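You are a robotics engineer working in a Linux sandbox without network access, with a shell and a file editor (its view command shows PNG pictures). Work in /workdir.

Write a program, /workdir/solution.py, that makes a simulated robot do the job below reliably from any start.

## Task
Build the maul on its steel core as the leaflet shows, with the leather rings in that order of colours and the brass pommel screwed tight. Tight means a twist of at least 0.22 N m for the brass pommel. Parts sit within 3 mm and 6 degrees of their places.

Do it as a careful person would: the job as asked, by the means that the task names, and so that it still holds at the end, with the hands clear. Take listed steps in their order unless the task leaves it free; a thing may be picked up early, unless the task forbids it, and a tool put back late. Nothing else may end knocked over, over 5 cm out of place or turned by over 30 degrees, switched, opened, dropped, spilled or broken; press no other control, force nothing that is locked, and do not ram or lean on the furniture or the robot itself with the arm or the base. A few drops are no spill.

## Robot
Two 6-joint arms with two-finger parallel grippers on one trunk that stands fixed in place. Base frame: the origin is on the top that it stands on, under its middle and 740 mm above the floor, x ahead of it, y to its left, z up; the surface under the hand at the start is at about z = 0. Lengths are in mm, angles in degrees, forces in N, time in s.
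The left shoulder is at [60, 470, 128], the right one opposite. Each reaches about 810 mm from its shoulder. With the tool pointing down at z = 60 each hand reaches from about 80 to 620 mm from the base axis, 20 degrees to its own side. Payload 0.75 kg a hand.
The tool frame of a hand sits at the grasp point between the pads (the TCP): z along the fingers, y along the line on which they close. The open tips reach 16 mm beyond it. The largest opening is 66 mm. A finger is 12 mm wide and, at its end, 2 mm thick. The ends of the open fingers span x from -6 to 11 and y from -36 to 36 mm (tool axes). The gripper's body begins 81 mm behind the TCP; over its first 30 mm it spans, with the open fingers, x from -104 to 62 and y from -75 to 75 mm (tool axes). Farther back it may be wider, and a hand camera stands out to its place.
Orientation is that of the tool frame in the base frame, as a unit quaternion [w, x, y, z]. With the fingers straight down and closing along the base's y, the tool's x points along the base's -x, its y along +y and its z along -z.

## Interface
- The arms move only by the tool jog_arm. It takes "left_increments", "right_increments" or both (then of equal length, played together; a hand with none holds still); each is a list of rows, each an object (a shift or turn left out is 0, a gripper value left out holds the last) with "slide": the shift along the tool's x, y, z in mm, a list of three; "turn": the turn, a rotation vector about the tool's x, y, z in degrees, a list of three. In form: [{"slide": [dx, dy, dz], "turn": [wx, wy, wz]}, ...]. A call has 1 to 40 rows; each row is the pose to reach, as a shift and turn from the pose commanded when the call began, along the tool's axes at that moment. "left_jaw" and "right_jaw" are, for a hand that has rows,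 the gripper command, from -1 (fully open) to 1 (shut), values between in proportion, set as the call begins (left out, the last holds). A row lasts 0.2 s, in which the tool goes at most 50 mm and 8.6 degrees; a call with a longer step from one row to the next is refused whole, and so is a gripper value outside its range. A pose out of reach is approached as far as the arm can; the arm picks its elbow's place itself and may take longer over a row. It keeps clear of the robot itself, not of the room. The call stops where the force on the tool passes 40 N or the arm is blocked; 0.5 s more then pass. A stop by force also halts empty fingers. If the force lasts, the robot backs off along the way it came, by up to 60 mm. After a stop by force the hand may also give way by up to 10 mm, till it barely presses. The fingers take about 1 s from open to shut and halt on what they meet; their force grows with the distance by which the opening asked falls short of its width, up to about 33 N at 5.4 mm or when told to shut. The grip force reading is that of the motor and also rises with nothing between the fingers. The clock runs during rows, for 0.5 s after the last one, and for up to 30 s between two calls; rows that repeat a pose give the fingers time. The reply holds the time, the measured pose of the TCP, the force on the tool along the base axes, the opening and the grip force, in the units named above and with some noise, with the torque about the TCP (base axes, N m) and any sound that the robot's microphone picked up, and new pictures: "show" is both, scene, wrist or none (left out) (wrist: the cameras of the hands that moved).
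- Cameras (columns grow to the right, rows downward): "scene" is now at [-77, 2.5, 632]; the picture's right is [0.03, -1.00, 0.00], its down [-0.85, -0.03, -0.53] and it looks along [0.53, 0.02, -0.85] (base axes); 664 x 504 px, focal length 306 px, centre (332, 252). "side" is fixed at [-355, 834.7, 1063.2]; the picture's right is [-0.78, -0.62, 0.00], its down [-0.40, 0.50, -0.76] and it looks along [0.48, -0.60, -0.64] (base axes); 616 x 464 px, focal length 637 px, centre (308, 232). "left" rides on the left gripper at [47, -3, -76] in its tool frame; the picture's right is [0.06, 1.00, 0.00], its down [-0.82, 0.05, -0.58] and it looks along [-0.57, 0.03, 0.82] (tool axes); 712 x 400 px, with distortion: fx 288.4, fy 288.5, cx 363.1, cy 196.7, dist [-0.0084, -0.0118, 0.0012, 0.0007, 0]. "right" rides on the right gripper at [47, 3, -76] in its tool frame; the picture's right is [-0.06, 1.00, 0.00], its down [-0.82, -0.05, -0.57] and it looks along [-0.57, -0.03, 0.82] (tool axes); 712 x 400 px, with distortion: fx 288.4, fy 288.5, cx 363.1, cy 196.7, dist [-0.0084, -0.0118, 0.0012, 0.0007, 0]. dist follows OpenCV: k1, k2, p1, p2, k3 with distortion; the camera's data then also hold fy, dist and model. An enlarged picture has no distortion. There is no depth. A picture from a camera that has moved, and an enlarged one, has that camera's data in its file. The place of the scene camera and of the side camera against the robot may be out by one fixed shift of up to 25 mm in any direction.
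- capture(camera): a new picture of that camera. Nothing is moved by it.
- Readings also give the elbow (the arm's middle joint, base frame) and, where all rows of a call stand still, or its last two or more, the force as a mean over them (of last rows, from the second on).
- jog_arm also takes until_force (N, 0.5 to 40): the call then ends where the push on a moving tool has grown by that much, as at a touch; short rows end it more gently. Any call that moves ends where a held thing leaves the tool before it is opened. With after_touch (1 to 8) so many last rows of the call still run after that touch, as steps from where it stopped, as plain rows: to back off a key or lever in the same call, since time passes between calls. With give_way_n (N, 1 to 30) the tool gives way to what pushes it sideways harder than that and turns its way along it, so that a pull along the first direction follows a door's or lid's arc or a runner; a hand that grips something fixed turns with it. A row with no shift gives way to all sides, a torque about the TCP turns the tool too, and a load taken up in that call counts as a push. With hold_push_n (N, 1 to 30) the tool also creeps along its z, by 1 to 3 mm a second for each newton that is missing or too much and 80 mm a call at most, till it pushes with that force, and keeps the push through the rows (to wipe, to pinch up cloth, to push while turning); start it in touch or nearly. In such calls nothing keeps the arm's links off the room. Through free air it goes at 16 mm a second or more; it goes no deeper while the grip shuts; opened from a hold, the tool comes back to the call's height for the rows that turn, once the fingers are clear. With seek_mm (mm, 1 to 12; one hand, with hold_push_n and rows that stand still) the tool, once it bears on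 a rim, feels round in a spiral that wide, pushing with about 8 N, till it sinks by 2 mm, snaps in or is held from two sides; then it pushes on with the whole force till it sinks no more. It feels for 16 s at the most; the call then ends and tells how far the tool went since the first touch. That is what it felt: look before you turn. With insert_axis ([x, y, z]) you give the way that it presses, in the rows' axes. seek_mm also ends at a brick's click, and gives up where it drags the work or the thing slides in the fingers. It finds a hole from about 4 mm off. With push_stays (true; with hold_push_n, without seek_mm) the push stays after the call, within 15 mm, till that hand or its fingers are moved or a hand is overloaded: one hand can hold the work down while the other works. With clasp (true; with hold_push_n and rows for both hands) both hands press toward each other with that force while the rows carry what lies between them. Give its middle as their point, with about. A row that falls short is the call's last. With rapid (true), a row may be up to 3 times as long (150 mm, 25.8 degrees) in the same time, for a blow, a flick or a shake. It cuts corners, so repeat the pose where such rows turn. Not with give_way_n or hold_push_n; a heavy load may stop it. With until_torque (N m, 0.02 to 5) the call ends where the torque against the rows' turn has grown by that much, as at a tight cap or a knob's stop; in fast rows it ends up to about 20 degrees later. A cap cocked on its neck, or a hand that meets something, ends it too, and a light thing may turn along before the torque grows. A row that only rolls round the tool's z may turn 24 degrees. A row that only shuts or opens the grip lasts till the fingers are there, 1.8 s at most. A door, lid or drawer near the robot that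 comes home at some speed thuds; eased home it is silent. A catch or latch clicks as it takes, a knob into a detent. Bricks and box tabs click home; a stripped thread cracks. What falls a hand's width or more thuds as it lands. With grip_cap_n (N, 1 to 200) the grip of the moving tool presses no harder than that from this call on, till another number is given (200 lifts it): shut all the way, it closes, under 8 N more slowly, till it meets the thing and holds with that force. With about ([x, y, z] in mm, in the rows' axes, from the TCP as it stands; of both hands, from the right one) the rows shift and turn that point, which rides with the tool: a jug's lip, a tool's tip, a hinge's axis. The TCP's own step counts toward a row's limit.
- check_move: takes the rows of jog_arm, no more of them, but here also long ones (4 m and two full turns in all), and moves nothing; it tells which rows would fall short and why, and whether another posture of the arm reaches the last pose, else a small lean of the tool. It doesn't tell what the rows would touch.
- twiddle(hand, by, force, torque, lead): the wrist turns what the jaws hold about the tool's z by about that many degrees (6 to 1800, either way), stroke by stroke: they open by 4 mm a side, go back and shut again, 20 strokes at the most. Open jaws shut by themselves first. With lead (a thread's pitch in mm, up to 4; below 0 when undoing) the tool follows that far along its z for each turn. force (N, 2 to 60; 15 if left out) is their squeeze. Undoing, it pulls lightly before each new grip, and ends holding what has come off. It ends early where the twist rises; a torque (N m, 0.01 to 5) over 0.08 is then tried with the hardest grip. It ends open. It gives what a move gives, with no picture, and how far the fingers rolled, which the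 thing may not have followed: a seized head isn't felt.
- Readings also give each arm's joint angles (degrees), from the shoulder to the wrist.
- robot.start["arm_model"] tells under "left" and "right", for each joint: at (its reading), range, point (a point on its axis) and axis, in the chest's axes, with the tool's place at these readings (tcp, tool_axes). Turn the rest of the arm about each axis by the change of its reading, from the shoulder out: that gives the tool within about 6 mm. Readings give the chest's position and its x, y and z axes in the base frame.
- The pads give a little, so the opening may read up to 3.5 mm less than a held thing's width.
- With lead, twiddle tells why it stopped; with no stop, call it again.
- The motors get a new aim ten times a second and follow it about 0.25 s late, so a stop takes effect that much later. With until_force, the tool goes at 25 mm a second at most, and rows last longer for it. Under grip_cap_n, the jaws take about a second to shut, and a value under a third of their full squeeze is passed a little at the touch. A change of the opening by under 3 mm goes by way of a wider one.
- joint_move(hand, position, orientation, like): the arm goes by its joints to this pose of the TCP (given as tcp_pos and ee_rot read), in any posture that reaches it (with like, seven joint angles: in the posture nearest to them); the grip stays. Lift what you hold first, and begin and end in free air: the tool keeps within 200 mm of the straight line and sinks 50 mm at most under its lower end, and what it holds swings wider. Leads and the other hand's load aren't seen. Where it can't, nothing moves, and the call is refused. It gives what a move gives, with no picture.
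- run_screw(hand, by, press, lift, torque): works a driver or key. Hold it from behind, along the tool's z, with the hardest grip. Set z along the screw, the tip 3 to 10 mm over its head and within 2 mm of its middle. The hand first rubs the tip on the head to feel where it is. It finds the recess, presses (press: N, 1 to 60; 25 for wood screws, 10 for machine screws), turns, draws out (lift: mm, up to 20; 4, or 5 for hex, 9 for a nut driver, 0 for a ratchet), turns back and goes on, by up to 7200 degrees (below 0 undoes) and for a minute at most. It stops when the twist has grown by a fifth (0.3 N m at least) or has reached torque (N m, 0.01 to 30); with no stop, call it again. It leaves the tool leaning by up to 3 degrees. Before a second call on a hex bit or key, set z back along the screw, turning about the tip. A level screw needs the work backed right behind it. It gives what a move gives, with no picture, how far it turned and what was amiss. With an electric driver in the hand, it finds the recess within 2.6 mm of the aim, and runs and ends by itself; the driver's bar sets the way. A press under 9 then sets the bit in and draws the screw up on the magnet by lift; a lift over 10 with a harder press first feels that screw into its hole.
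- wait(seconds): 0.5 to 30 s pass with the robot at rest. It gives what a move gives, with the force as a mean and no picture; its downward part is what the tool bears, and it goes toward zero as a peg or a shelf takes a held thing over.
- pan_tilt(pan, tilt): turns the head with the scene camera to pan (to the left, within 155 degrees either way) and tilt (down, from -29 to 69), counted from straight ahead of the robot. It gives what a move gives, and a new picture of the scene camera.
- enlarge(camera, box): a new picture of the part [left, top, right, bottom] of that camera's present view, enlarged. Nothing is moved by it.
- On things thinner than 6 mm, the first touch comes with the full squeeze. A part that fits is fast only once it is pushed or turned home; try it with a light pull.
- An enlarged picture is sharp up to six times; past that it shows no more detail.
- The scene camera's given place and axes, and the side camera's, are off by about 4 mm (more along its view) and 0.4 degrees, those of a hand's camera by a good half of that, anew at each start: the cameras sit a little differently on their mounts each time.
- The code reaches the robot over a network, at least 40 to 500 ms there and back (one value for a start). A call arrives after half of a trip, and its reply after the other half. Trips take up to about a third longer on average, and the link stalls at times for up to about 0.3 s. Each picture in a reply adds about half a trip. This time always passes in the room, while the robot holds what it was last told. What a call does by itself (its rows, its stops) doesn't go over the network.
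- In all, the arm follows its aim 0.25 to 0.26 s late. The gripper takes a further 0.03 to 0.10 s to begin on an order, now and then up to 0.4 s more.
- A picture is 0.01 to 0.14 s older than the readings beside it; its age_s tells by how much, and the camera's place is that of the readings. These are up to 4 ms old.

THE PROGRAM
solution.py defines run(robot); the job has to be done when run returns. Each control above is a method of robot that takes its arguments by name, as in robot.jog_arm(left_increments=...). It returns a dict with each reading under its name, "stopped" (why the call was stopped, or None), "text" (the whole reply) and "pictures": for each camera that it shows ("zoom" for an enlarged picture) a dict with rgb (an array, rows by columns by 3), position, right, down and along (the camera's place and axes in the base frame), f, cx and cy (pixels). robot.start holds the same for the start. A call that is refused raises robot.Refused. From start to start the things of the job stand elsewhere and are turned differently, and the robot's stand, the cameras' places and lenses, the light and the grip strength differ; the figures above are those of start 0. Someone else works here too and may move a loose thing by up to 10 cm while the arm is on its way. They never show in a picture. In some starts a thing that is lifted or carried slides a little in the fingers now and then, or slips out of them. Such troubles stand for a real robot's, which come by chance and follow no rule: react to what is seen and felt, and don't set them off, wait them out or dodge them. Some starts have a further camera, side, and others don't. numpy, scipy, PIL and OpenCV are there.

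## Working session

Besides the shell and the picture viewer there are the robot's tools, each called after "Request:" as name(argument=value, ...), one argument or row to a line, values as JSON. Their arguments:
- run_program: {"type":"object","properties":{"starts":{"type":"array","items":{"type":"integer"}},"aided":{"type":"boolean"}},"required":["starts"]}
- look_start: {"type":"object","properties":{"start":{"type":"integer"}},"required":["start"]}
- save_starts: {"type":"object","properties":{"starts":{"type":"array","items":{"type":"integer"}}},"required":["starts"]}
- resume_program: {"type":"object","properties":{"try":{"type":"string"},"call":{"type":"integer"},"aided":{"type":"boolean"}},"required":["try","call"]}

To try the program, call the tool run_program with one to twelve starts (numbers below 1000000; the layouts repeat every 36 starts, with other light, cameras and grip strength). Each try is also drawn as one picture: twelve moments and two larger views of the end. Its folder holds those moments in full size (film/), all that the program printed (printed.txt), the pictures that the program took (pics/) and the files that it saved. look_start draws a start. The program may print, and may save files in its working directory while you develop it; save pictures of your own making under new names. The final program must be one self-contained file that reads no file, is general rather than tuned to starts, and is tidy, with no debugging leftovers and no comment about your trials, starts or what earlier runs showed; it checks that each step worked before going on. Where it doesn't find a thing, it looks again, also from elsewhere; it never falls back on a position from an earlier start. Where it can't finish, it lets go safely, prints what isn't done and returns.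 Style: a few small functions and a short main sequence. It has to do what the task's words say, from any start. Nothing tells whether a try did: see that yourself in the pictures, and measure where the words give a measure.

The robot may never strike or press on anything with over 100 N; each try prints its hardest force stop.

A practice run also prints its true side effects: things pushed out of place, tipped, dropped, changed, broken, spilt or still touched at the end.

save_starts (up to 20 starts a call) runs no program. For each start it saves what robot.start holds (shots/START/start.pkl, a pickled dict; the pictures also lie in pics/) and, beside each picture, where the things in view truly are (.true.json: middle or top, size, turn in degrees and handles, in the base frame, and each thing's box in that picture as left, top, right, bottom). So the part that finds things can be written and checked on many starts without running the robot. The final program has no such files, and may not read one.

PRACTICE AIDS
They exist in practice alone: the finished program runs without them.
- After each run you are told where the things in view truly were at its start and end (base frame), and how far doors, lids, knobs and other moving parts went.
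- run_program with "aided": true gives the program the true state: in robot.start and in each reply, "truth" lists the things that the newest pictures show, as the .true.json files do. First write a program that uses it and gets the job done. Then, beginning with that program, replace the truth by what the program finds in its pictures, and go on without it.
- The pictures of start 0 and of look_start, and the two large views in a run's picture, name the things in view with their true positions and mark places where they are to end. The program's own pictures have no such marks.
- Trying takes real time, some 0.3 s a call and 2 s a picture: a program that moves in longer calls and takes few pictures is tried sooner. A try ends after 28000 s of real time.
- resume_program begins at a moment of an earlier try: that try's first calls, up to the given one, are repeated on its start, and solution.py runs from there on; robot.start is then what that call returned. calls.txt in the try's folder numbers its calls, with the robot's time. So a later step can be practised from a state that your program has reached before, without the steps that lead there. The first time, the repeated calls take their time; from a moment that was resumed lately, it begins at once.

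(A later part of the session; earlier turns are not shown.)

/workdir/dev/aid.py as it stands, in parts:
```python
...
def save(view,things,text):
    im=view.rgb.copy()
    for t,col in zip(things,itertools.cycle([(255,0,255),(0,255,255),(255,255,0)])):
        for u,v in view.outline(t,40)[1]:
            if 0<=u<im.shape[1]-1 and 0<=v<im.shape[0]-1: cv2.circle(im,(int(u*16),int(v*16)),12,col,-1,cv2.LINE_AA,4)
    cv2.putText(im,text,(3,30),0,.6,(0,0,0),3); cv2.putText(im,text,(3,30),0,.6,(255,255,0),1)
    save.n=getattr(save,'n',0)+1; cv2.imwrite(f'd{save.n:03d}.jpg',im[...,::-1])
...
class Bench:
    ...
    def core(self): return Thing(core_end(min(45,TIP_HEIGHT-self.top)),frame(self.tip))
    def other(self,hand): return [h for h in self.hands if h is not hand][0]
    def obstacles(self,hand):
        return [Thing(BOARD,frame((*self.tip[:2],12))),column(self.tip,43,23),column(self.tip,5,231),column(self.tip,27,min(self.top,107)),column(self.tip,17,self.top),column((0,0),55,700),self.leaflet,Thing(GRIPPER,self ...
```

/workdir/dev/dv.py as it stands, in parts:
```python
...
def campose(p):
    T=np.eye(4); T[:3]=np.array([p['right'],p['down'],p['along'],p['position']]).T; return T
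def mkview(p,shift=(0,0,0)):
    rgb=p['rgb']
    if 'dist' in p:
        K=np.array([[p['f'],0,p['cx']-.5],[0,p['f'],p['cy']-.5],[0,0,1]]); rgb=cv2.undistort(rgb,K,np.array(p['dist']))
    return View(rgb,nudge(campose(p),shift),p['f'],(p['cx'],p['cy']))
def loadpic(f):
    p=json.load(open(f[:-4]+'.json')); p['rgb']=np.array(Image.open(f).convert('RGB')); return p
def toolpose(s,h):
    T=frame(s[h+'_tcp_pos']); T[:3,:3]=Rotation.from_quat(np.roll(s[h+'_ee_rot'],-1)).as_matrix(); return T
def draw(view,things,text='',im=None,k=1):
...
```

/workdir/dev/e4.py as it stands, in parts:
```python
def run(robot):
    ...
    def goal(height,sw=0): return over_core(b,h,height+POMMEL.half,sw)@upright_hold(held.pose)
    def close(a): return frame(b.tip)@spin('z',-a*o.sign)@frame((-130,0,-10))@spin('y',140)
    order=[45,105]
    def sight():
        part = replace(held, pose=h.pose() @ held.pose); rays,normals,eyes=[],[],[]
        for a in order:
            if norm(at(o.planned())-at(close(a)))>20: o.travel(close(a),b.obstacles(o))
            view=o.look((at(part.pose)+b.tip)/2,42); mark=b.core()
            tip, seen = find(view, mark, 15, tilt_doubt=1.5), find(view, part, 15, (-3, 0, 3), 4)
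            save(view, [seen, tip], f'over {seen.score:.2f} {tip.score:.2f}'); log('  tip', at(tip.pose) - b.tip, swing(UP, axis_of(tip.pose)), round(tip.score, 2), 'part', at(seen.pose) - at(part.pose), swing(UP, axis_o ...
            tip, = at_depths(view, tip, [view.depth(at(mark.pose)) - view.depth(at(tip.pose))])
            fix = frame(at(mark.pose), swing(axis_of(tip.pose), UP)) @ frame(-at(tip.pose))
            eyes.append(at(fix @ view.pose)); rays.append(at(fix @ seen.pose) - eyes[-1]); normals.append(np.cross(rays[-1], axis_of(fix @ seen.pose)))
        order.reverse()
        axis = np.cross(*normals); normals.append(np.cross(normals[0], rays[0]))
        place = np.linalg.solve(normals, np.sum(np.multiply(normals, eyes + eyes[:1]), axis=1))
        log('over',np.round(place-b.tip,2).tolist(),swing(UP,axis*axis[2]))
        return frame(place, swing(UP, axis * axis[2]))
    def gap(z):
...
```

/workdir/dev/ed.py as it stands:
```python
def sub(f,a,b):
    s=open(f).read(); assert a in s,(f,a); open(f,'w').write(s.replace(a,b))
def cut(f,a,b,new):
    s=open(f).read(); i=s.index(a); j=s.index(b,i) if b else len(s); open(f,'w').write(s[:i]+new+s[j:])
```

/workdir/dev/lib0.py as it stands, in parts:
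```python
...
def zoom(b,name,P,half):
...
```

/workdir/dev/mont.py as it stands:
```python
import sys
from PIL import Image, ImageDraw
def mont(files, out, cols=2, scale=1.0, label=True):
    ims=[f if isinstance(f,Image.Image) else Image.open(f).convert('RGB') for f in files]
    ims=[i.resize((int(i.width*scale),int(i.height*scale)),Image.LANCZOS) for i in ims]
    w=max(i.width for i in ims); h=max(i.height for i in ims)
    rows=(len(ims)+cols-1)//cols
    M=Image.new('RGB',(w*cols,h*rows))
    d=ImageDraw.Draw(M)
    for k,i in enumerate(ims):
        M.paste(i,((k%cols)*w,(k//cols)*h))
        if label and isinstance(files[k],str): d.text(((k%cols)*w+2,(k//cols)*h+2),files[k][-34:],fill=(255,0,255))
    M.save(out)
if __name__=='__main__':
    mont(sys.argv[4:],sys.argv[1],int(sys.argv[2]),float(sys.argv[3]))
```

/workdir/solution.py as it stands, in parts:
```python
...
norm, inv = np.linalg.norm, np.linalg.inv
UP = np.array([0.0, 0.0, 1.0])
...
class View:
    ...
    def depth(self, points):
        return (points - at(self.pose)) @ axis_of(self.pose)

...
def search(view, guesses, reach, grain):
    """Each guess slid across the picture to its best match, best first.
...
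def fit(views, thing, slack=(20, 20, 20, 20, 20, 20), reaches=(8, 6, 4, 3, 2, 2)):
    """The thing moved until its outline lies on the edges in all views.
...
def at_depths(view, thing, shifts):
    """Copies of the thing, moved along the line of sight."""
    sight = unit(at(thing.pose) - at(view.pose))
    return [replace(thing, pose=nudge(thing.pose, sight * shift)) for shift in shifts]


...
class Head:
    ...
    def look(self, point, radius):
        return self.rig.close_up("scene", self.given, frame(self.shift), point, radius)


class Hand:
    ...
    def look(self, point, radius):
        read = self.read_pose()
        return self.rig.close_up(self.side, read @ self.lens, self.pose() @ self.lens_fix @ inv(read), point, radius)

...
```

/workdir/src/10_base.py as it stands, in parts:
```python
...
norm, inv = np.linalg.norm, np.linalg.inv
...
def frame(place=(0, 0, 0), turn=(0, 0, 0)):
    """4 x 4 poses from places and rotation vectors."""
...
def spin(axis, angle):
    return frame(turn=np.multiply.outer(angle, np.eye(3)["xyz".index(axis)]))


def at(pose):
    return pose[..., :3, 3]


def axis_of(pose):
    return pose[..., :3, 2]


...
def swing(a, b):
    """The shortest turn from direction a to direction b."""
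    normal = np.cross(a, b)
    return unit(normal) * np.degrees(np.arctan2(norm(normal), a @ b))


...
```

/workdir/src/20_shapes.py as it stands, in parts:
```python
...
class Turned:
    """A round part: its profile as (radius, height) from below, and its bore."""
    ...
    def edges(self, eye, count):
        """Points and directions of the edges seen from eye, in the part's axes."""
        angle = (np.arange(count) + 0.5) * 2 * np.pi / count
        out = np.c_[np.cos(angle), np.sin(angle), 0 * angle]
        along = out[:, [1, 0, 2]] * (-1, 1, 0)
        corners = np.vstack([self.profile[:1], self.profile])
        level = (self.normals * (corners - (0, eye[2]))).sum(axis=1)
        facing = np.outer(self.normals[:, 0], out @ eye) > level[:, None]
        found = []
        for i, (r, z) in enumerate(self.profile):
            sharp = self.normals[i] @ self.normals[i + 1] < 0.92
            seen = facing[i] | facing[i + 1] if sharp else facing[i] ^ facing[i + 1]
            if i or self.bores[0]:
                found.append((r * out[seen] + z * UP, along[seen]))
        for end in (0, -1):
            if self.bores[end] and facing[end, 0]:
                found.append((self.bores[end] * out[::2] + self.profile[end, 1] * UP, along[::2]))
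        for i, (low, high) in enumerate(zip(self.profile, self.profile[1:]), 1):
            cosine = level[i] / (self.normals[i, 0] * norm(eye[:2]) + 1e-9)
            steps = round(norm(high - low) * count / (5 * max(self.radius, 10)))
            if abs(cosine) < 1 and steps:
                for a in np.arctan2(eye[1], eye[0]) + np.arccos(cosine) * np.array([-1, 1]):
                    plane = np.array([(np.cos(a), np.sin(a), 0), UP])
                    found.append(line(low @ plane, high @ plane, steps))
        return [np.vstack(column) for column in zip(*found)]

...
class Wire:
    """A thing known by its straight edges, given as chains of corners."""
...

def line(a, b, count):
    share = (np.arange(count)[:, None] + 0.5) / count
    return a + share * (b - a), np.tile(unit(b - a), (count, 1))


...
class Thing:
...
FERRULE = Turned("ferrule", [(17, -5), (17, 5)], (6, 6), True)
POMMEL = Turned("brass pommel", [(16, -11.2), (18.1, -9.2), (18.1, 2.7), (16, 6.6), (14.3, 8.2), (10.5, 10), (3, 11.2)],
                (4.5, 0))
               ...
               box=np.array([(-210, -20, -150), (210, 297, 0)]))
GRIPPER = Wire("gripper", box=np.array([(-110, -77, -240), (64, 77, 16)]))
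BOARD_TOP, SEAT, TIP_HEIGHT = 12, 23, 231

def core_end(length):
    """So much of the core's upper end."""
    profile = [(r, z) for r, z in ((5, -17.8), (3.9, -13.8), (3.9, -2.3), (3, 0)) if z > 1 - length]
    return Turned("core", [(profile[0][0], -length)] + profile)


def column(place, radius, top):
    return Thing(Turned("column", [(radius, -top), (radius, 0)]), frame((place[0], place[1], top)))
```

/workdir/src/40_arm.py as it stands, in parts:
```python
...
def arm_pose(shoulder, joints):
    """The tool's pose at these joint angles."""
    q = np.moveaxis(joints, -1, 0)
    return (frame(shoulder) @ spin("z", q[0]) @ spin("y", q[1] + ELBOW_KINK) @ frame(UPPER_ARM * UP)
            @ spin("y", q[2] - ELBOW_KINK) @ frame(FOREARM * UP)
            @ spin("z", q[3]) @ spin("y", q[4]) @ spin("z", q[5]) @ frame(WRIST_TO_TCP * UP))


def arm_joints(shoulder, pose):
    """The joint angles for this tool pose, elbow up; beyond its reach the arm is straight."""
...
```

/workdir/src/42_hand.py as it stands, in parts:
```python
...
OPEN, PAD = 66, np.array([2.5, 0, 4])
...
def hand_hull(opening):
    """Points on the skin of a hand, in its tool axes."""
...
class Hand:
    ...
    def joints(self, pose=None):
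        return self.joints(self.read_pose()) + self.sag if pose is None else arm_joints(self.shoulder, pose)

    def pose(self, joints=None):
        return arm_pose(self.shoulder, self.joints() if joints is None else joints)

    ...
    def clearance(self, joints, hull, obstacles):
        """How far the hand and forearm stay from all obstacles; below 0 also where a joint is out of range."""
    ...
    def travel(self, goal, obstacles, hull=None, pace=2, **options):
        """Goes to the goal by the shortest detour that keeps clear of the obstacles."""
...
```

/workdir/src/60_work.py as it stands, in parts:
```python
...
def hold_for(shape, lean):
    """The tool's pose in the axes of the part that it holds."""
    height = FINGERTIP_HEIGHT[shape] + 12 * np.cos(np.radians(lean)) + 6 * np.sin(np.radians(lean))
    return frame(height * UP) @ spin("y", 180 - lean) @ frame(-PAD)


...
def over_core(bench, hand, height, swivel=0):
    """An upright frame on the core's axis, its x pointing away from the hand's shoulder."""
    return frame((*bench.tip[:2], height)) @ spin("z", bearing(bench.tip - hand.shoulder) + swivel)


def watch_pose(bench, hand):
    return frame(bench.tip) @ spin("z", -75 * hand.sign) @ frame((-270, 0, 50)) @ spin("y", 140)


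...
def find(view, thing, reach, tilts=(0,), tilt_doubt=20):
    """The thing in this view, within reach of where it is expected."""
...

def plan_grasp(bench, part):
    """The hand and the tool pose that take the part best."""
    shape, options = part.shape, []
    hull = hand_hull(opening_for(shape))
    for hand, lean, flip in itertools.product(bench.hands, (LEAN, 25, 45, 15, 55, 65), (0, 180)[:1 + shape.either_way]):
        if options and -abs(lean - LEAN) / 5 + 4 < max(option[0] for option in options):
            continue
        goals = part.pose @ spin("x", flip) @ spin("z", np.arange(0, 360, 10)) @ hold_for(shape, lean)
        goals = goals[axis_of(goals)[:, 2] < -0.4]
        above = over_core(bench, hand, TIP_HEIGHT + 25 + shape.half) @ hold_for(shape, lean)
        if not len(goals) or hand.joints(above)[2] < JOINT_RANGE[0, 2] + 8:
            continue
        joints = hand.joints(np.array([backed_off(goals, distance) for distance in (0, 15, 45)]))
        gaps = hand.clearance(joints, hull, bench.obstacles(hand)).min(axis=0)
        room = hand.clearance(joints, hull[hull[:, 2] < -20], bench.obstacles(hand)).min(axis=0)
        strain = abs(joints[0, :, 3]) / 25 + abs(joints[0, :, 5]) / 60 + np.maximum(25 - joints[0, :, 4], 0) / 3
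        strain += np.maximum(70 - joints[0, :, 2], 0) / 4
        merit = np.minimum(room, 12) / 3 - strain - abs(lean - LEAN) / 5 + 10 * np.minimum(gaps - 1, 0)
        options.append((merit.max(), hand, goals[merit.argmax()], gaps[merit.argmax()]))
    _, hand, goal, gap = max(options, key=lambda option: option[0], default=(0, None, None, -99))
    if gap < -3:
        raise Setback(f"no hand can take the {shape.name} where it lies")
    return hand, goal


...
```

Request:
resume_program(
  try="013_start3",
  call=340,
  aided=true,
)

```text
start 3: the program crashed; ended at 414 s after 12 calls; force stops 0; side effects: maul pommel is still touched; picture: runs/016_start3/film.png
truly, at the start (base frame, mm): maul head middle [345.0, 162.0, 47.0], turned 45.0 degrees; brass guard middle [254.0, -188.0, 19.0], turned 121.0 degrees; leather grip ring middle [228.0, -259.0, 9.0], turned -119.0 degrees; leather grip ring middle [492.0, 27.0, 9.0], turned -17.0 degrees; leather grip ring middle [281.0, -29.0, 21.0], turned 68.0 degrees; leather grip ring middle [428.0, 97.0, 21.0], turned -132.0 degrees; leather grip ring middle [507.0, -119.0, 9.0], turned 115.0 degrees; leather grip ring middle [298.0, 89.0, 21.0], turned 147.0 degrees; ferrule middle [283.0, 253.0, 17.0], turned -126.0 degrees; brass pommel middle [215.0, -59.0, 11.0], turned 9.0 degrees; maul core middle [360.0, 5.0, 122.0], turned -90.0 degrees; maul kit board middle [360.0, 5.0, 12.0], turned -90.0 degrees; leaflet middle [612.0, 288.0, 133.0], turned -92.0 degrees; polishing cloth middle [354.0, 483.0, 15.0], its own corners [[396.0, 429.0, 1.0], [434.0, 554.0, 1.0], [428.0, 555.0, 1.0], [255.0, 512.0, 1.0]], 36% lying open
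truly, at the end (base frame, mm): maul head middle [360.0, 4.0, 59.0], turned 56.0 degrees; brass guard middle [360.0, 5.0, 101.0], turned -81.0 degrees; leather grip ring middle [360.0, 5.0, 116.0], turned 108.0 degrees; leather grip ring middle [360.0, 5.0, 133.0], turned -60.0 degrees; leather grip ring middle [360.0, 5.0, 150.0], turned 51.0 degrees; leather grip ring middle [360.0, 5.0, 167.0], turned -148.0 degrees; leather grip ring middle [360.0, 5.0, 184.0], turned 133.0 degrees; leather grip ring middle [360.0, 5.0, 201.0], turned 152.0 degrees; ferrule middle [360.0, 5.0, 215.0], turned 13.0 degrees; brass pommel middle [361.0, 4.0, 269.0], turned 22.0 degrees; maul core middle [360.0, 5.0, 122.0], turned -90.0 degrees; maul kit board middle [360.0, 5.0, 12.0], turned -90.0 degrees; leaflet middle [612.0, 288.0, 133.0], turned -92.0 degrees
Traceback (most recent call last):
  File "solution.py", line 756, in run
    held=replace(held,pose=inv(h.pose())@sight())
                                         ~~~~~^^
  File "solution.py", line 736, in sight
    if norm(at(o.planned())-at(close(a)))>20: o.travel(close(a),b.obstacles(o))
                                              ~~~~~~~~^^^^^^^^^^^^^^^^^^^^^^^^^
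  File "solution.py", line 496, in travel
    raise Setback(f"the {self.side} hand finds no clear way")
<run_path>.Setback: the right hand finds no clear way
```

```bash
cd /workdir && cat dev/fake.py dev/ed.py dev/dv.py
```

```text
"dry run of solution.py against a dumb fake robot, to catch exceptions"
import sys,pickle,numpy as np,os,time
os.makedirs('/workdir/tmp/fake',exist_ok=True); os.chdir('/workdir/tmp/fake')
exec(open('/workdir/solution.py').read())
st=pickle.load(open('/workdir/shots/3/start.pkl','rb'))
import json
print(st.keys())
class R: start=st
st['truth']=json.load(open('/workdir/shots/3/pics/000_scene.true.json'))
print(type(st['truth']), st['truth'] if isinstance(st['truth'],dict) else st['truth'][:2])
if isinstance(st['truth'],dict): st['truth']=st['truth']['things']
b=Bench(R)
for p in b.parts:
    t=time.time(); h,g=plan_grasp(b,p); print(p.shape.name,at(p.pose),h.side,h.joints(g),axis_of(g),time.time()-t)
def sub(f,a,b):
    s=open(f).read(); assert a in s,(f,a); open(f,'w').write(s.replace(a,b))
def cut(f,a,b,new):
    s=open(f).read(); i=s.index(a); j=s.index(b,i) if b else len(s); open(f,'w').write(s[:i]+new+s[j:])
"offline helpers"
import glob,pickle,json,sys
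for f in sorted(glob.glob('/workdir/src/[0-8]*.py')): exec(compile(open(f).read(),f,'exec'))
from mont import mont
from PIL import Image
np.set_printoptions(precision=1,suppress=True,linewidth=200)
def campose(p):
    T=np.eye(4); T[:3]=np.array([p['right'],p['down'],p['along'],p['position']]).T; return T
def mkview(p,shift=(0,0,0)):
    rgb=p['rgb']
    if 'dist' in p:
        K=np.array([[p['f'],0,p['cx']-.5],[0,p['f'],p['cy']-.5],[0,0,1]]); rgb=cv2.undistort(rgb,K,np.array(p['dist']))
    return View(rgb,nudge(campose(p),shift),p['f'],(p['cx'],p['cy']))
def loadpic(f):
    p=json.load(open(f[:-4]+'.json')); p['rgb']=np.array(Image.open(f).convert('RGB')); return p
def toolpose(s,h):
    T=frame(s[h+'_tcp_pos']); T[:3,:3]=Rotation.from_quat(np.roll(s[h+'_ee_rot'],-1)).as_matrix(); return T
def draw(view,things,text='',im=None,k=1):
    im=view.rgb.copy() if im is None else im
    if k!=1: im=cv2.resize(im,None,fx=k,fy=k,interpolation=cv2.INTER_CUBIC)
    for t,col in zip(things,itertools.cycle([(255,0,255),(0,255,255),(255,255,0)])):
        for u,v in (view.outline(t,40)[1]+.5)*k-.5:
            if 0<=u<im.shape[1]-1 and 0<=v<im.shape[0]-1: cv2.circle(im,(int(u*16),int(v*16)),10,col,-1,cv2.LINE_AA,4)
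    cv2.putText(im,text,(3,14),0,.5,(0,0,0),3); cv2.putText(im,text,(3,14),0,.5,(255,255,0),1)
    return Image.fromarray(im)
```

```bash
cd /workdir && cat > dev/fake.py <<'EOF'
"an ideal arm without pictures, for dry runs"
import pickle,json
class Fake:
    class Refused(Exception): pass
    def __init__(self,n):
        self.start=st=pickle.load(open(f'/workdir/shots/{n}/start.pkl','rb'))
        th={}
        for f in sorted(glob.glob(f'/workdir/shots/{n}/pics/*.true.json'),key=lambda f:'scene' not in f):
            for t in json.load(open(f))['things']: th.setdefault((t['name'],tuple(t.get('centre',()))),t)
        st['truth']=list(th.values()); self.r=dict(st); self.t=0
        self.pose={h:toolpose(st,h) for h in('left','right')}
    def jog_arm(self,**k):
        for h,sg in(('left',1),('right',-1)):
            if h+'_increments' in k:
                rows=k[h+'_increments']; row=rows[-1]; self.t+=.7+.2*len(rows)
                self.pose[h]=p=self.pose[h]@frame(row['slide'],row.get('turn',(0,0,0)))
                sh=np.add(self.start['chest position'],self.start['arm_model'][h]['point'][1])
                self.r[h+'_joint angles']=np.insert(arm_joints(sh,p)*(-sg,1,1,-sg,1,-sg),2,0).tolist(); self.r[h+'_tcp_pos']=at(p).tolist()
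        self.r['stopped']=None; self.r['t']=self.t
        return dict(self.r)
EOF
python3 - <<'EOF'
exec(open('/workdir/dev/ed.py').read())
sub('/workdir/src/20_shapes.py','''GRIPPER = Wire("gripper", box=np.array([(-110, -77, -240), (64, 77, 16)]))''','''HAND_BOXES = [Wire("hand", box=np.array(box)) for box in ([(-40, -77, -240), (64, 77, -70)],
                                                          [(-112, -24, -145), (0, 24, -85)],
                                                          [(-15, -45, -70), (20, 45, 16)])]''')
sub('/workdir/dev/aid.py','Thing(GRIPPER,self.other(hand).pose())]','*[Thing(s,self.other(hand).pose()) for s in HAND_BOXES]]')
EOF
cd dev && python3 - <<'EOF'
exec(open('dv.py').read()); exec(open('fake.py').read()); exec(open('aid.py').read())
for n in (3,0,1,2,4,5):
  for side in (0,1):
    b=Bench(Fake(n)); h,o=b.hands[side],b.hands[1-side]; b.top=220
    for x in h,o: x.travel(watch_pose(b,x),b.obstacles(x))
    h.travel(over_core(b,h,260)@hold_for(POMMEL,25),b.obstacles(h))
    def close(a,d=130): return frame(b.tip)@spin('z',-a*o.sign)@frame((-d,0,-10))@spin('y',140)
    print(b.tip,o.side,[(a,o.joints(close(a)),o.clearance(o.joints(close(a)),hand_hull(OPEN),b.obstacles(o)).round()) for a in(45,105)])
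EOF
```

```text
[360.   5. 231.] right [(45, array([ 68.2,  -7.3, 108.7, -21.7,  43.1,  34.4]), np.float64(25.0)), (105, array([ 31.6,  14.3,  81.4,  39.6,  75. , -80.9]), np.float64(22.0))]
[360.   5. 231.] left [(45, array([-67.5,  -9.1, 110.5,  21.2,  42.7, -33.5]), np.float64(24.0)), (105, array([-30.4,  13.3,  82.8, -39.8,  75.4,  82.1]), np.float64(21.0))]
[310. -45. 231.] right [(45, array([ 74.5, -19.3, 120.2, -26.1,  46. ,  42.2]), np.float64(22.0)), (105, array([ 29. ,   1.4,  98.7,  40.6,  73.3, -85.8]), np.float64(26.0))]
[310. -45. 231.] left [(45, array([-78.5,  -2.9, 103.8,  28.6,  47.9, -47. ]), np.float64(24.0)), (105, array([-39.9,  11. ,  86.1, -38.7,  68.7,  75. ]), np.float64(20.0))]
[310. -45. 231.] right [(45, array([ 74.5, -19.3, 120.3, -26.1,  46. ,  42.2]), np.float64(21.0)), (105, array([ 29. ,   1.4,  98.7,  40.6,  73.3, -85.8]), np.float64(26.0))]
[310. -45. 231.] left [(45, array([-78.6,  -2.9, 103.8,  28.6,  47.9, -47.1]), np.float64(23.0)), (105, array([-40. ,  11. ,  86.2, -38.7,  68.6,  75. ]), np.float64(21.0))]
[310. -45. 231.] right [(45, array([ 74.5, -19.3, 120.2, -26.1,  46. ,  42.2]), np.float64(21.0)), (105, array([ 29. ,   1.4,  98.7,  40.6,  73.3, -85.8]), np.float64(26.0))]
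[310. -45. 231.] left [(45, array([-78.5,  -2.9, 103.8,  28.6,  47.9, -47. ]), np.float64(24.0)), (105, array([-39.9,  11. ,  86.2, -38.7,  68.7,  75. ]), np.float64(20.0))]
[360. -45. 231.] right [(45, array([ 64.2, -15.9, 117.3, -18.5,  41.8,  28.9]), np.float64(23.0)), (105, array([ 25.6,   9.7,  88. ,  40.4,  77.4, -86.9]), np.float64(25.0))]
[360. -45. 231.] left [(45, array([-70.6,  -0.4, 100.9,  23.2,  44.8, -37. ]), np.float64(22.0)), (105, array([-35.9,  18.9,  74.8, -38.7,  73.9,  76. ]), np.float64(23.0))]
[360. -45. 231.] right [(45, array([ 64.2, -15.9, 117.2, -18.5,  41.8,  28.9]), np.float64(24.0)), (105, array([ 25.6,   9.7,  87.9,  40.4,  77.4, -86.8]), np.float64(25.0))]
[360. -45. 231.] left [(45, array([-70.6,  -0.4, 100.9,  23.2,  44.8, -37. ]), np.float64(22.0)), (105, array([-35.9,  18.8,  74.7, -38.7,  74. ,  76. ]), np.float64(23.0))]
```

```bash
cd /workdir && sed -i 's/frame((-130,0,-10))/frame((-160,0,-10))/' dev/e4.py && cat src/*.py dev/aid.py dev/e4.py > solution.py; python3 -c "import solution"
```

```text
(no output)
```

Request:
resume_program(
  try="013_start3",
  call=340,
  aided=true,
)

```text
start 3: the program ran to its end; ended at 459 s after 41 calls; force stops 0; side effects: none; picture: runs/017_start3/film.png
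truly, at the start (base frame, mm): maul head middle [345.0, 162.0, 47.0], turned 45.0 degrees; brass guard middle [254.0, -188.0, 19.0], turned 121.0 degrees; leather grip ring middle [228.0, -259.0, 9.0], turned -119.0 degrees; leather grip ring middle [492.0, 27.0, 9.0], turned -17.0 degrees; leather grip ring middle [281.0, -29.0, 21.0], turned 68.0 degrees; leather grip ring middle [428.0, 97.0, 21.0], turned -132.0 degrees; leather grip ring middle [507.0, -119.0, 9.0], turned 115.0 degrees; leather grip ring middle [298.0, 89.0, 21.0], turned 147.0 degrees; ferrule middle [283.0, 253.0, 17.0], turned -126.0 degrees; brass pommel middle [215.0, -59.0, 11.0], turned 9.0 degrees; maul core middle [360.0, 5.0, 122.0], turned -90.0 degrees; maul kit board middle [360.0, 5.0, 12.0], turned -90.0 degrees; leaflet middle [612.0, 288.0, 133.0], turned -92.0 degrees; polishing cloth middle [354.0, 483.0, 15.0], its own corners [[396.0, 429.0, 1.0], [434.0, 554.0, 1.0], [428.0, 555.0, 1.0], [255.0, 512.0, 1.0]], 36% lying open
truly, at the end (base frame, mm): maul head middle [360.0, 10.0, 61.0], turned 57.0 degrees; brass guard middle [360.0, 14.0, 103.0], turned -81.0 degrees; leather grip ring middle [360.0, 16.0, 118.0], turned 108.0 degrees; leather grip ring middle [359.0, 18.0, 135.0], turned -59.0 degrees; leather grip ring middle [359.0, 20.0, 152.0], turned 52.0 degrees; leather grip ring middle [359.0, 21.0, 169.0], turned -147.0 degrees; leather grip ring middle [359.0, 23.0, 185.0], turned 133.0 degrees; leather grip ring middle [359.0, 25.0, 202.0], turned 153.0 degrees; ferrule middle [359.0, 26.0, 216.0], turned 14.0 degrees; brass pommel middle [62.0, -124.0, 11.0], turned -156.0 degrees; maul core middle [359.0, 16.0, 123.0], turned -90.0 degrees; maul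 kit board middle [360.0, 5.0, 12.0], turned -90.0 degrees; polishing cloth middle [381.0, -499.0, 15.0], its own corners [[456.0, -494.0, 1.0], [381.0, -450.0, 8.0], [242.0, -444.0, 1.0], [408.0, -573.0, 1.0]], 32% lying open; leaflet middle [612.0, 288.0, 133.0], turned -92.0 degrees
```

```bash
cd /workdir && cat runs/017_start3/log.txt | cut -c1-230; ls runs/017_start3; python3 dev/mont.py tmp/m.png 3 0.6 runs/017_start3/d00*.jpg
```

```text
    407.3 2 [-1.7  2.5  1. ] [ -9.7  14.4 -14. ] [-0.19, -0.21, 0.06] 35.8 32.7 P [-1.  2. 66.] 23.0 1 C -90.0 0 -90.0  
    408.5 2 [-1.2  2.6  2.6] [ 14.6 -26.3  13. ] [0.29, 0.09, 0.02] 35.8 33.0 P [ 0.  2. 57.] 23.0 1 C -90.0 0 -90.0  
    409.5 2 [-0.2  2.2  5.4] [ 13.5 -21.1  11.4] [0.23, 0.23, -0.03] 35.8 32.9 P [ 1.  2. 52.] 23.0 1 C -90.0 0 -90.0  
    410.5 2 [ 0.7 -0.4  0.2] [ 10.3 -14.    4.3] [-0.08, 0.04, -0.05] 35.8 33.0 P [ 2. -1. 39.] 22.0 1 C -90.0 0 -90.0  
  tip [ 16.4  -1.5 -10.6] [ 0.1  0.4 -0. ] 0.41 part [-4.6 -2.9  0.6] [ 0.8  1.3 -0. ] 0.62
  tip [-8.4 21.7 -2.6] [-0.9 -0.3  0. ] 0.72 part [-2.3  2.8  0.4] [ 2.7  0.6 -0. ] 0.58
over [-2.61, 14.9, 50.16] [ 1.4  0.2 -0. ]
    419.3 3 [-1.   0.1  5.8] [  8.1 -12.8   8.3] [0.35, 0.07, 0.03] 35.8 32.9 P [ 1. -9. 30.] 22.0 1 C -90.0 0 -90.0  
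    420.3 2 [-1.2 -0.3  3. ] [-11.8  19.1 -13. ] [-0.17, -0.29, 0.02] 35.8 32.7 P [  2. -14.  19.] 22.0 1 C -90.0 0 -90.0  
    421.2 1 [ 0.4 -1.4  0.2] [ 3.  -3.5  8.1] [0.4, 0.09, 0.04] 35.8 32.8 P [  4. -18.  10.] 21.0 4 C -90.0 0 -90.0  
    422.0 1 [ 0.3 -1.7 -0.3] [ 3.1 -4.3  8.4] [0.38, 0.13, 0.01] 35.6 31.9 P [  4. -18.  10.] 21.0 6 C -90.0 0 -90.0  
    422.8 1 [ 0.3 -1.8 -4. ] [  5.6 -11.2  10.1] [0.41, 0.13, 0.04] 35.1 30.0 P [  4. -19.   6.] 16.0 20 C -90.0 0 -90.0  
  tip [  4.4 -29.1   0.9] [-0.2 -0.2  0. ] 0.55 part [-1.  17.4 -8.5] [-5.  1.  0.] 0.31
  tip [-18.4   2.9 -11.5] [ 0.1  0.1 -0. ] 0.36 part [ -0.  -15.  -14.8] [ 1.1  4.1 -0. ] 0.3
over [13.83, -24.93, 11.07] [ 1.9  2.9 -0. ]
    432.2 2 [-0.6  1.9 -2.1] [ 11.6 -21.1   8. ] [0.19, 0.25, 0.0] 35.0 29.6 P [-3. -4.  6.] 16.0 23 C -90.0 5 -90.0  
    433.3 2 [ 0.9  0.3 -0.7] [ 13.8 -21.3   7.5] [0.14, 0.22, -0.03] 34.9 30.3 P [-5.  1.  7.] 16.0 21 C -90.0 6 -90.0  
    434.1 1 [ 0.4 -0.4  1.1] [ 12.2 -20.6   8.1] [0.19, 0.23, -0.05] 34.9 29.7 P [-8.  5.  8.] 15.0 21 C -90.0 7 -90.0  
    435.0 1 [ 0.2 -0.2  1.1] [ 12.3 -18.6   8. ] [0.27, 0.23, -0.04] 34.9 29.8 P [-8.  5.  8.] 16.0 21 C -90.0 7 -90.0  
    435.8 1 [0.1 0.  1.1] [ 12.1 -19.9   9. ] [0.26, 0.23, -0.04] 34.9 30.3 P [-8.  6.  8.] 16.0 21 C -90.0 7 -90.0  
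    437.6 6 [-0.4  0.6 12.4] [  9.8 -16.5  14. ] [0.42, 0.23, -0.01] 34.9 29.8 P [-8.  6.  9.] 15.0 20 C -90.0 7 -90.0  
gap 7.61 [ 17.1 -15.3  23.8] [np.float32(0.29), np.float32(0.29)]
    440.1 7 [-3.4 -0.9 10.6] [-13.   12.7  -2.9] [-0.02, -0.2, 0.16] 34.9 29.9 P [-6.  9.  8.] -30.0 20 C -90.0 6 -90.0  
    441.2 1 [0.8 0.6 1.6] [-12.4  12.6  -7.4] [-0.19, 0.0, 0.11] 51.9 0.0 P [-232. -208. -204.] 44.0 101 C -90.0 6 -90.0  
gap 6.75 [ 0.7  1.3 23. ] [np.float32(0.32), np.float32(0.43)]
    443.8 7 [ 1.4  1.3 -4.4] [ 16.9 -17.5   3.3] [0.26, 0.13, -0.24] 51.9 0.1 P [-298. -129. -220.] -156.0 174 C -90.0 6 -90.0  
    447.6 3 [ 0.8  1.1 -0.2] [-17.5  15.   -6.4] [-0.02, -0.21, 0.2] 51.9 0.1 P [-298. -129. -220.] -156.0 174 C -90.0 6 -90.0  
see -60 [(array([11.3, -0.3, -8. ]), array([ 0.1, -1.3,  0. ]), np.float32(0.27)), (array([-11.3,  -4.4,  -6.4]), array([ 0.9, -1.5,  0. ]), np.float32(0.23))]
    450.5 9 [-0.2  0.9 -1.4] [ 10.6 -18.1   3.6] [0.23, 0.22, 0.01] 51.9 0.0 P [-298. -129. -220.] -156.0 174 C -90.0 6 -90.0  
see 0 [(array([-7.9,  4.3, -7.4]), array([-0.3,  0.9,  0. ]), np.float32(0.2)), (array([-5.7, -0.1, 14.8]), array([-0.6,  0.5,  0. ]), np.float32(0.17))]
    453.4 9 [-0.5  0.   0.8] [-4.9 19.8 -4.6] [-0.14, 0.1, -0.19] 52.0 0.2 P [-298. -129. -220.] -156.0 174 C -90.0 6 -90.0  
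see 60 [(array([  3.8,  12.1, -21.7]), array([-0.6, -1. ,  0. ]), np.float32(0.16)), (array([ 7.5, 14. , 11. ]), array([ 0.3,  0.3, -0. ]), np.float32(0.19))]
    457.7 1 [-0.9 -1.   1.8] [-3.6 13.2 -1.7] [0.05, -0.07, 0.01] 0.0 0.2 P [-298. -129. -220.] -156.0 174 C -90.0 0 -90.0  
    459.3 1 [-1.5 -1.7  2.2] [-3.2 14.  -2.6] [-0.21, -0.03, -0.25] 59.3 0.0 P [-298. -129. -220.] -156.0 174 C -90.0 6 -90.0  
calls.txt
d001.jpg
d002.jpg
d003.jpg
d004.jpg
d005.jpg
d006.jpg
d007.jpg
d008.jpg
d009.jpg
film
film.png
log.txt
pics
printed.txt
solution.py
```

View /workdir/tmp/m.png

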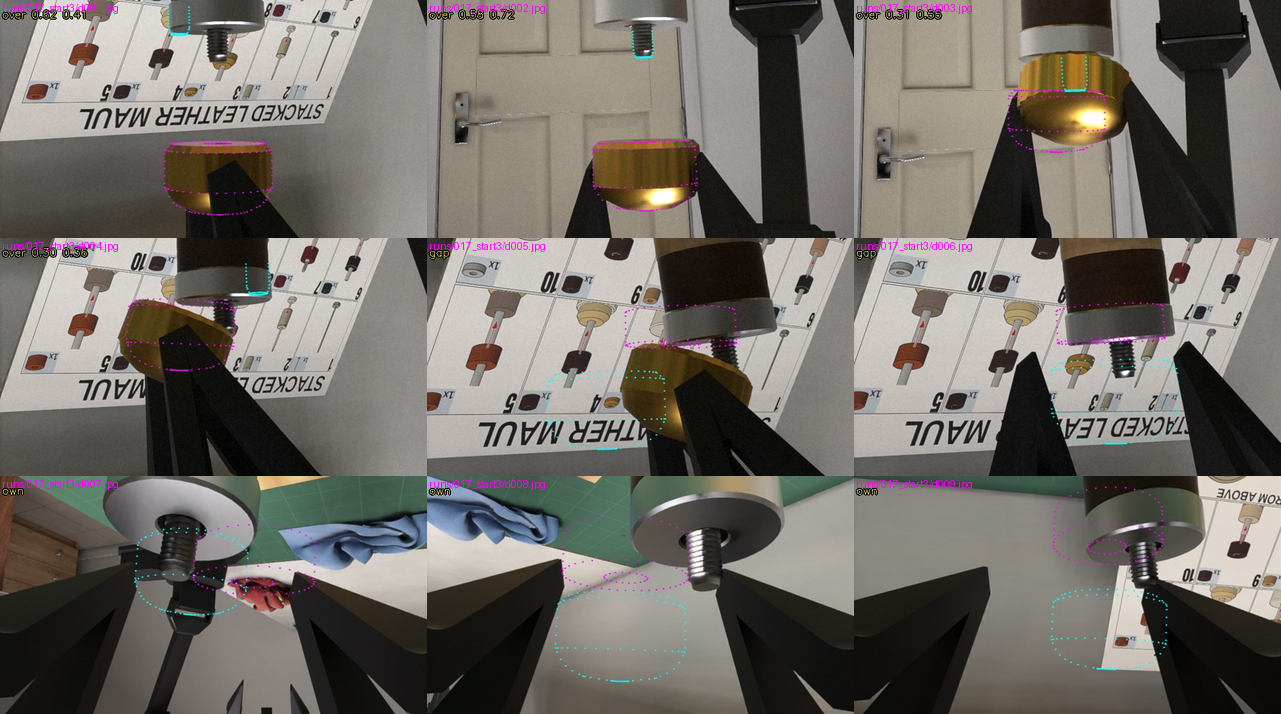

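```bash
cd /workdir && python3 - <<'EOF'
exec(open('/workdir/dev/ed.py').read())
cut('src/20_shapes.py','def core_end','def column','''def core_end(length, stacked=0):
    """So much of the core's upper end, with so much of the stack below it."""
    profile = [(r, z) for r, z in ((5, -17.8), (3.9, -13.8), (3.9, -2.3), (3, 0)) if z > 1 - length]
    stack = [(16.7, -length - stacked), (16.7, -length)] if stacked else []
    return Turned("core", stack + [(profile[0][0], -length)] + profile)


''')
sub('src/60_work.py','def plan_grasp','''def find_tip(view, bench, reach):
    """The core's tip in this view. A short end is found by the stack below it."""
    bare = min(45, TIP_HEIGHT - bench.top)
    tip = find(view, Thing(core_end(bare, 20 * (bare < 30)), frame(bench.tip)), reach, (-3, 0, 3), 2)
    if bare < 30:
        closer = search(view, [replace(tip, shape=core_end(bare))], 1.5, 0.3)[0]
        tip = replace(tip, pose=fit([view], closer, (1, 1, 1, 0.1, 0.1, 0.1), (3, 2, 2)).pose)
    return at_depths(view, tip, [view.depth(bench.tip) - view.depth(at(tip.pose))])[0]


def plan_grasp''')
cut('dev/e4.py',"            view=o.look(","            save(view","""            view=o.look((at(part.pose)+b.tip)/2-8*UP,norm(at(part.pose)-b.tip)/2+32); mark=b.core()
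            tip, seen = find_tip(view, b, 15), find(view, part, 15, (-3, 0, 3), 4)
""")
sub('dev/e4.py',"        return frame(place,","        assert norm(place-at(part.pose))<6\n        return frame(place,")
EOF
cat src/*.py dev/aid.py dev/e4.py > solution.py; python3 -c "import solution"
```

```text
(no output)
```

Request:
resume_program(
  try="013_start3",
  call=340,
  aided=true,
)

```text
start 3: the program crashed; ended at 420 s after 15 calls; force stops 0; side effects: maul pommel is still touched; picture: runs/018_start3/film.png
truly, at the start (base frame, mm): maul head middle [345.0, 162.0, 47.0], turned 45.0 degrees; brass guard middle [254.0, -188.0, 19.0], turned 121.0 degrees; leather grip ring middle [228.0, -259.0, 9.0], turned -119.0 degrees; leather grip ring middle [492.0, 27.0, 9.0], turned -17.0 degrees; leather grip ring middle [281.0, -29.0, 21.0], turned 68.0 degrees; leather grip ring middle [428.0, 97.0, 21.0], turned -132.0 degrees; leather grip ring middle [507.0, -119.0, 9.0], turned 115.0 degrees; leather grip ring middle [298.0, 89.0, 21.0], turned 147.0 degrees; ferrule middle [283.0, 253.0, 17.0], turned -126.0 degrees; brass pommel middle [215.0, -59.0, 11.0], turned 9.0 degrees; maul core middle [360.0, 5.0, 122.0], turned -90.0 degrees; maul kit board middle [360.0, 5.0, 12.0], turned -90.0 degrees; leaflet middle [612.0, 288.0, 133.0], turned -92.0 degrees; polishing cloth middle [354.0, 483.0, 15.0], its own corners [[396.0, 429.0, 1.0], [434.0, 554.0, 1.0], [428.0, 555.0, 1.0], [255.0, 512.0, 1.0]], 36% lying open
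truly, at the end (base frame, mm): maul head middle [360.0, 4.0, 59.0], turned 56.0 degrees; brass guard middle [360.0, 5.0, 101.0], turned -81.0 degrees; leather grip ring middle [360.0, 5.0, 116.0], turned 108.0 degrees; leather grip ring middle [360.0, 5.0, 133.0], turned -60.0 degrees; leather grip ring middle [360.0, 5.0, 150.0], turned 51.0 degrees; leather grip ring middle [360.0, 5.0, 167.0], turned -148.0 degrees; leather grip ring middle [360.0, 5.0, 184.0], turned 133.0 degrees; leather grip ring middle [360.0, 5.0, 201.0], turned 152.0 degrees; ferrule middle [360.0, 5.0, 215.0], turned 13.0 degrees; brass pommel middle [361.0, 3.0, 263.0], turned 22.0 degrees; maul core middle [360.0, 5.0, 122.0], turned -90.0 degrees; maul kit board middle [360.0, 5.0, 12.0], turned -90.0 degrees; polishing cloth middle [381.0, -499.0, 15.0], its own corners [[456.0, -494.0, 1.0], [381.0, -450.0, 8.0], [242.0, -444.0, 1.0], [408.0, -573.0, 1.0]], 32% lying open; leaflet middle [612.0, 288.0, 133.0], turned -92.0 degrees
Traceback (most recent call last):
  File "solution.py", line 770, in run
    held=replace(held,pose=inv(h.pose())@sight())
                                         ~~~~~^^
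  File "solution.py", line 760, in sight
    assert norm(place-at(part.pose))<6
           ^^^^^^^^^^^^^^^^^^^^^^^^^^^
AssertionError
```

```bash
cd /workdir && cat runs/018_start3/log.txt | cut -c1-230; python3 dev/mont.py tmp/m.png 2 0.9 runs/018_start3/d00*.jpg; ls runs/018_start3/pics
```

```text
    407.2 2 [-1.6  2.5  0.4] [ -9.   13.3 -13.4] [-0.17, -0.2, 0.07] 35.8 32.7 P [-1.  2. 66.] 23.0 1 C -90.0 0 -90.0  
    408.4 2 [-1.6  2.9  2.8] [ 14.4 -26.4  13. ] [0.29, 0.07, 0.03] 35.8 33.0 P [-1.  2. 57.] 23.0 1 C -90.0 0 -90.0  
    409.5 2 [-0.3  2.3  8.2] [ 11.9 -18.3  10.8] [0.23, 0.23, -0.04] 35.8 32.9 P [ 1.  2. 54.] 23.0 1 C -90.0 0 -90.0  
    410.5 2 [-0.8  1.6  9.2] [  9.  -13.2   9. ] [0.24, 0.28, -0.02] 35.8 32.2 P [ 0.  1. 47.] 22.0 1 C -90.0 0 -90.0  
    411.4 1 [ 0.4 -0.2  6.5] [  7.3 -11.9   7.8] [0.23, 0.24, -0.04] 35.8 32.5 P [ 1. -1. 45.] 22.0 1 C -90.0 0 -90.0  
    412.2 1 [ 0.7 -1.2 -5.5] [ 10.6 -16.3   8.2] [0.24, 0.23, -0.04] 35.8 32.9 P [ 1. -2. 33.] 22.0 1 C -90.0 0 -90.0  
  tip [ -2.   -2.6 -13.4] [-4.2  7.4  0. ] 0.61 part [4.4 4.6 0.5] [ 2.   0.6 -0. ] 0.54
  tip [ -3.1  -4.5 -14.1] [-7.7 -4.2  0. ] 0.65 part [-0.5 -2.8 -2.2] [ 0.8  1.  -0. ] 0.7
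over [3.76, 5.25, 49.22] [-2.4  2.1  0. ]
382_left.json
382_left.png
383_right.json
383_right.png
384_scene.json
384_scene.png
386_zoom.json
386_zoom.png
394_zoom.json
394_zoom.png
396_zoom.json
396_zoom.png
```

View /workdir/tmp/m.png

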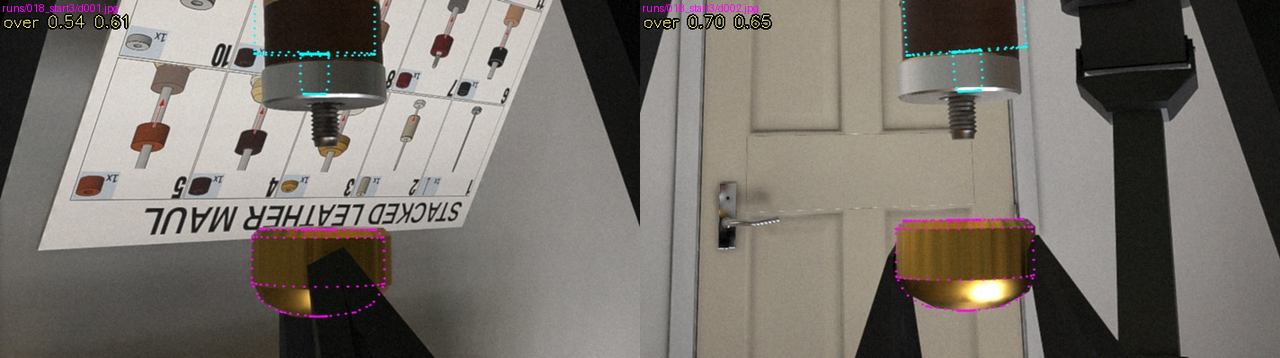

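```bash
cd /workdir && python3 - <<'EOF'
exec(open('/workdir/dev/ed.py').read())
sub('src/20_shapes.py','''            if i or self.bores[0]:
                found.append((r * out[seen] + z * UP, along[seen]))''','''            seen &= np.diff(np.arange(count + 1) * r // size) > 0
            if i or self.bores[0]:
                found.append((r * out[seen] + z * UP, along[seen]))''')
sub('src/20_shapes.py','''        found = []
        for i, (r, z)''','''        found, size = [], max(self.radius, 10)
        for i, (r, z)''')
sub('src/20_shapes.py','(5 * max(self.radius, 10))','(5 * size)')
sub('src/20_shapes.py','''def line(a, b''','''class Pile:
    """Round shapes on one axis, each given with its height and with how densely its edges count."""

    def __init__(self, *layers):
        self.layers = layers

    def edges(self, eye, count):
        found = [(*shape.edges(eye - z * UP, count * density), z) for shape, z, density in self.layers]
        return np.vstack([points + z * UP for points, _, z in found]), np.vstack([ways for _, ways, _ in found])


def line(a, b''')
cut('src/20_shapes.py','def core_end','def column','''def core_end(length):
    """So much of the core's upper end."""
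    profile = [(r, z) for r, z in ((5, -17.8), (3.9, -13.8), (3.9, -2.3), (3, 0)) if z > 1 - length]
    return Turned("core", [(profile[0][0], -length)] + profile)


''')
EOF
cd dev && cat > t2.py <<'EOF'
exec(open('dv.py').read())
import time
tip=np.array([360,5,231.])
def V(f):
    p=loadpic(f); v=mkview(p)
    sh=np.array([60,-470,128.]); lens=inv(toolpose(S,'right'))@campose(S['pictures']['right'])
    read=v.pose@inv(lens); v.pose=arm_pose(sh,arm_joints(sh,read)+[-1.1,.3,-.4,.8,1.3,.9])@frame((0,1,.3))@lens
    return v
S=pickle.load(open('../shots/3/start.pkl','rb'))
ims=[]
fs=[('018_start3/pics/394',33),('018_start3/pics/396',33)]+[(f[8:-9],39) for f in sorted(glob.glob('../runs/017_start3/pics/*zoom.png'))[1:3]]
for f,z in fs:
    v=V(f'../runs/{f}_zoom.png'); t0=time.time()
    m=find(v,Thing(Pile((core_end(11),0,4),(FERRULE,-16,1)),frame(tip)),15,(-3,0,3),2)
    p=find(v,Thing(POMMEL,frame(tip+z*UP)),15,(-3,0,3),4)
    print(f,at(m.pose)-tip,swing(UP,axis_of(m.pose)),m.score,at(p.pose)-tip,swing(UP,axis_of(p.pose)),p.score,time.time()-t0)
    ims.append(draw(v,[m,p],k=2).crop((400,0,1100,800)))
W=Image.new('RGB',(1400,1600))
for i,im in enumerate(ims): W.paste(im,(700*(i%2),800*(i//2)))
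W.save('../tmp/m.png')
EOF
python3 t2.py
```

```text
018_start3/pics/394 [ 7.4 12.9  1.5] [-4.2  4.3  0. ] 0.5510433 [ 5.8  6.5 38.6] [ 2.1 -0.1  0. ] 0.5854265 0.7797191143035889
018_start3/pics/396 [ 0.2  2.7 -3.6] [ 1.3  0.2 -0. ] 0.46689424 [ 2.6 -4.7 29.6] [ 0.6  0.1 -0. ] 0.715881 0.729625940322876
017_start3/pics/392 [15.  19.8  3.9] [-4.5  1.7  0. ] 0.4534561 [-3.7 -0.8 44.3] [ 1.   0.5 -0. ] 0.64611727 0.6998162269592285
017_start3/pics/394 [ 0.2  0.9 -3. ] [-3.2 -2.2  0. ] 0.49558926 [ 0.7  2.3 37.9] [ 2.4 -0.3  0. ] 0.57631487 0.6710114479064941
```

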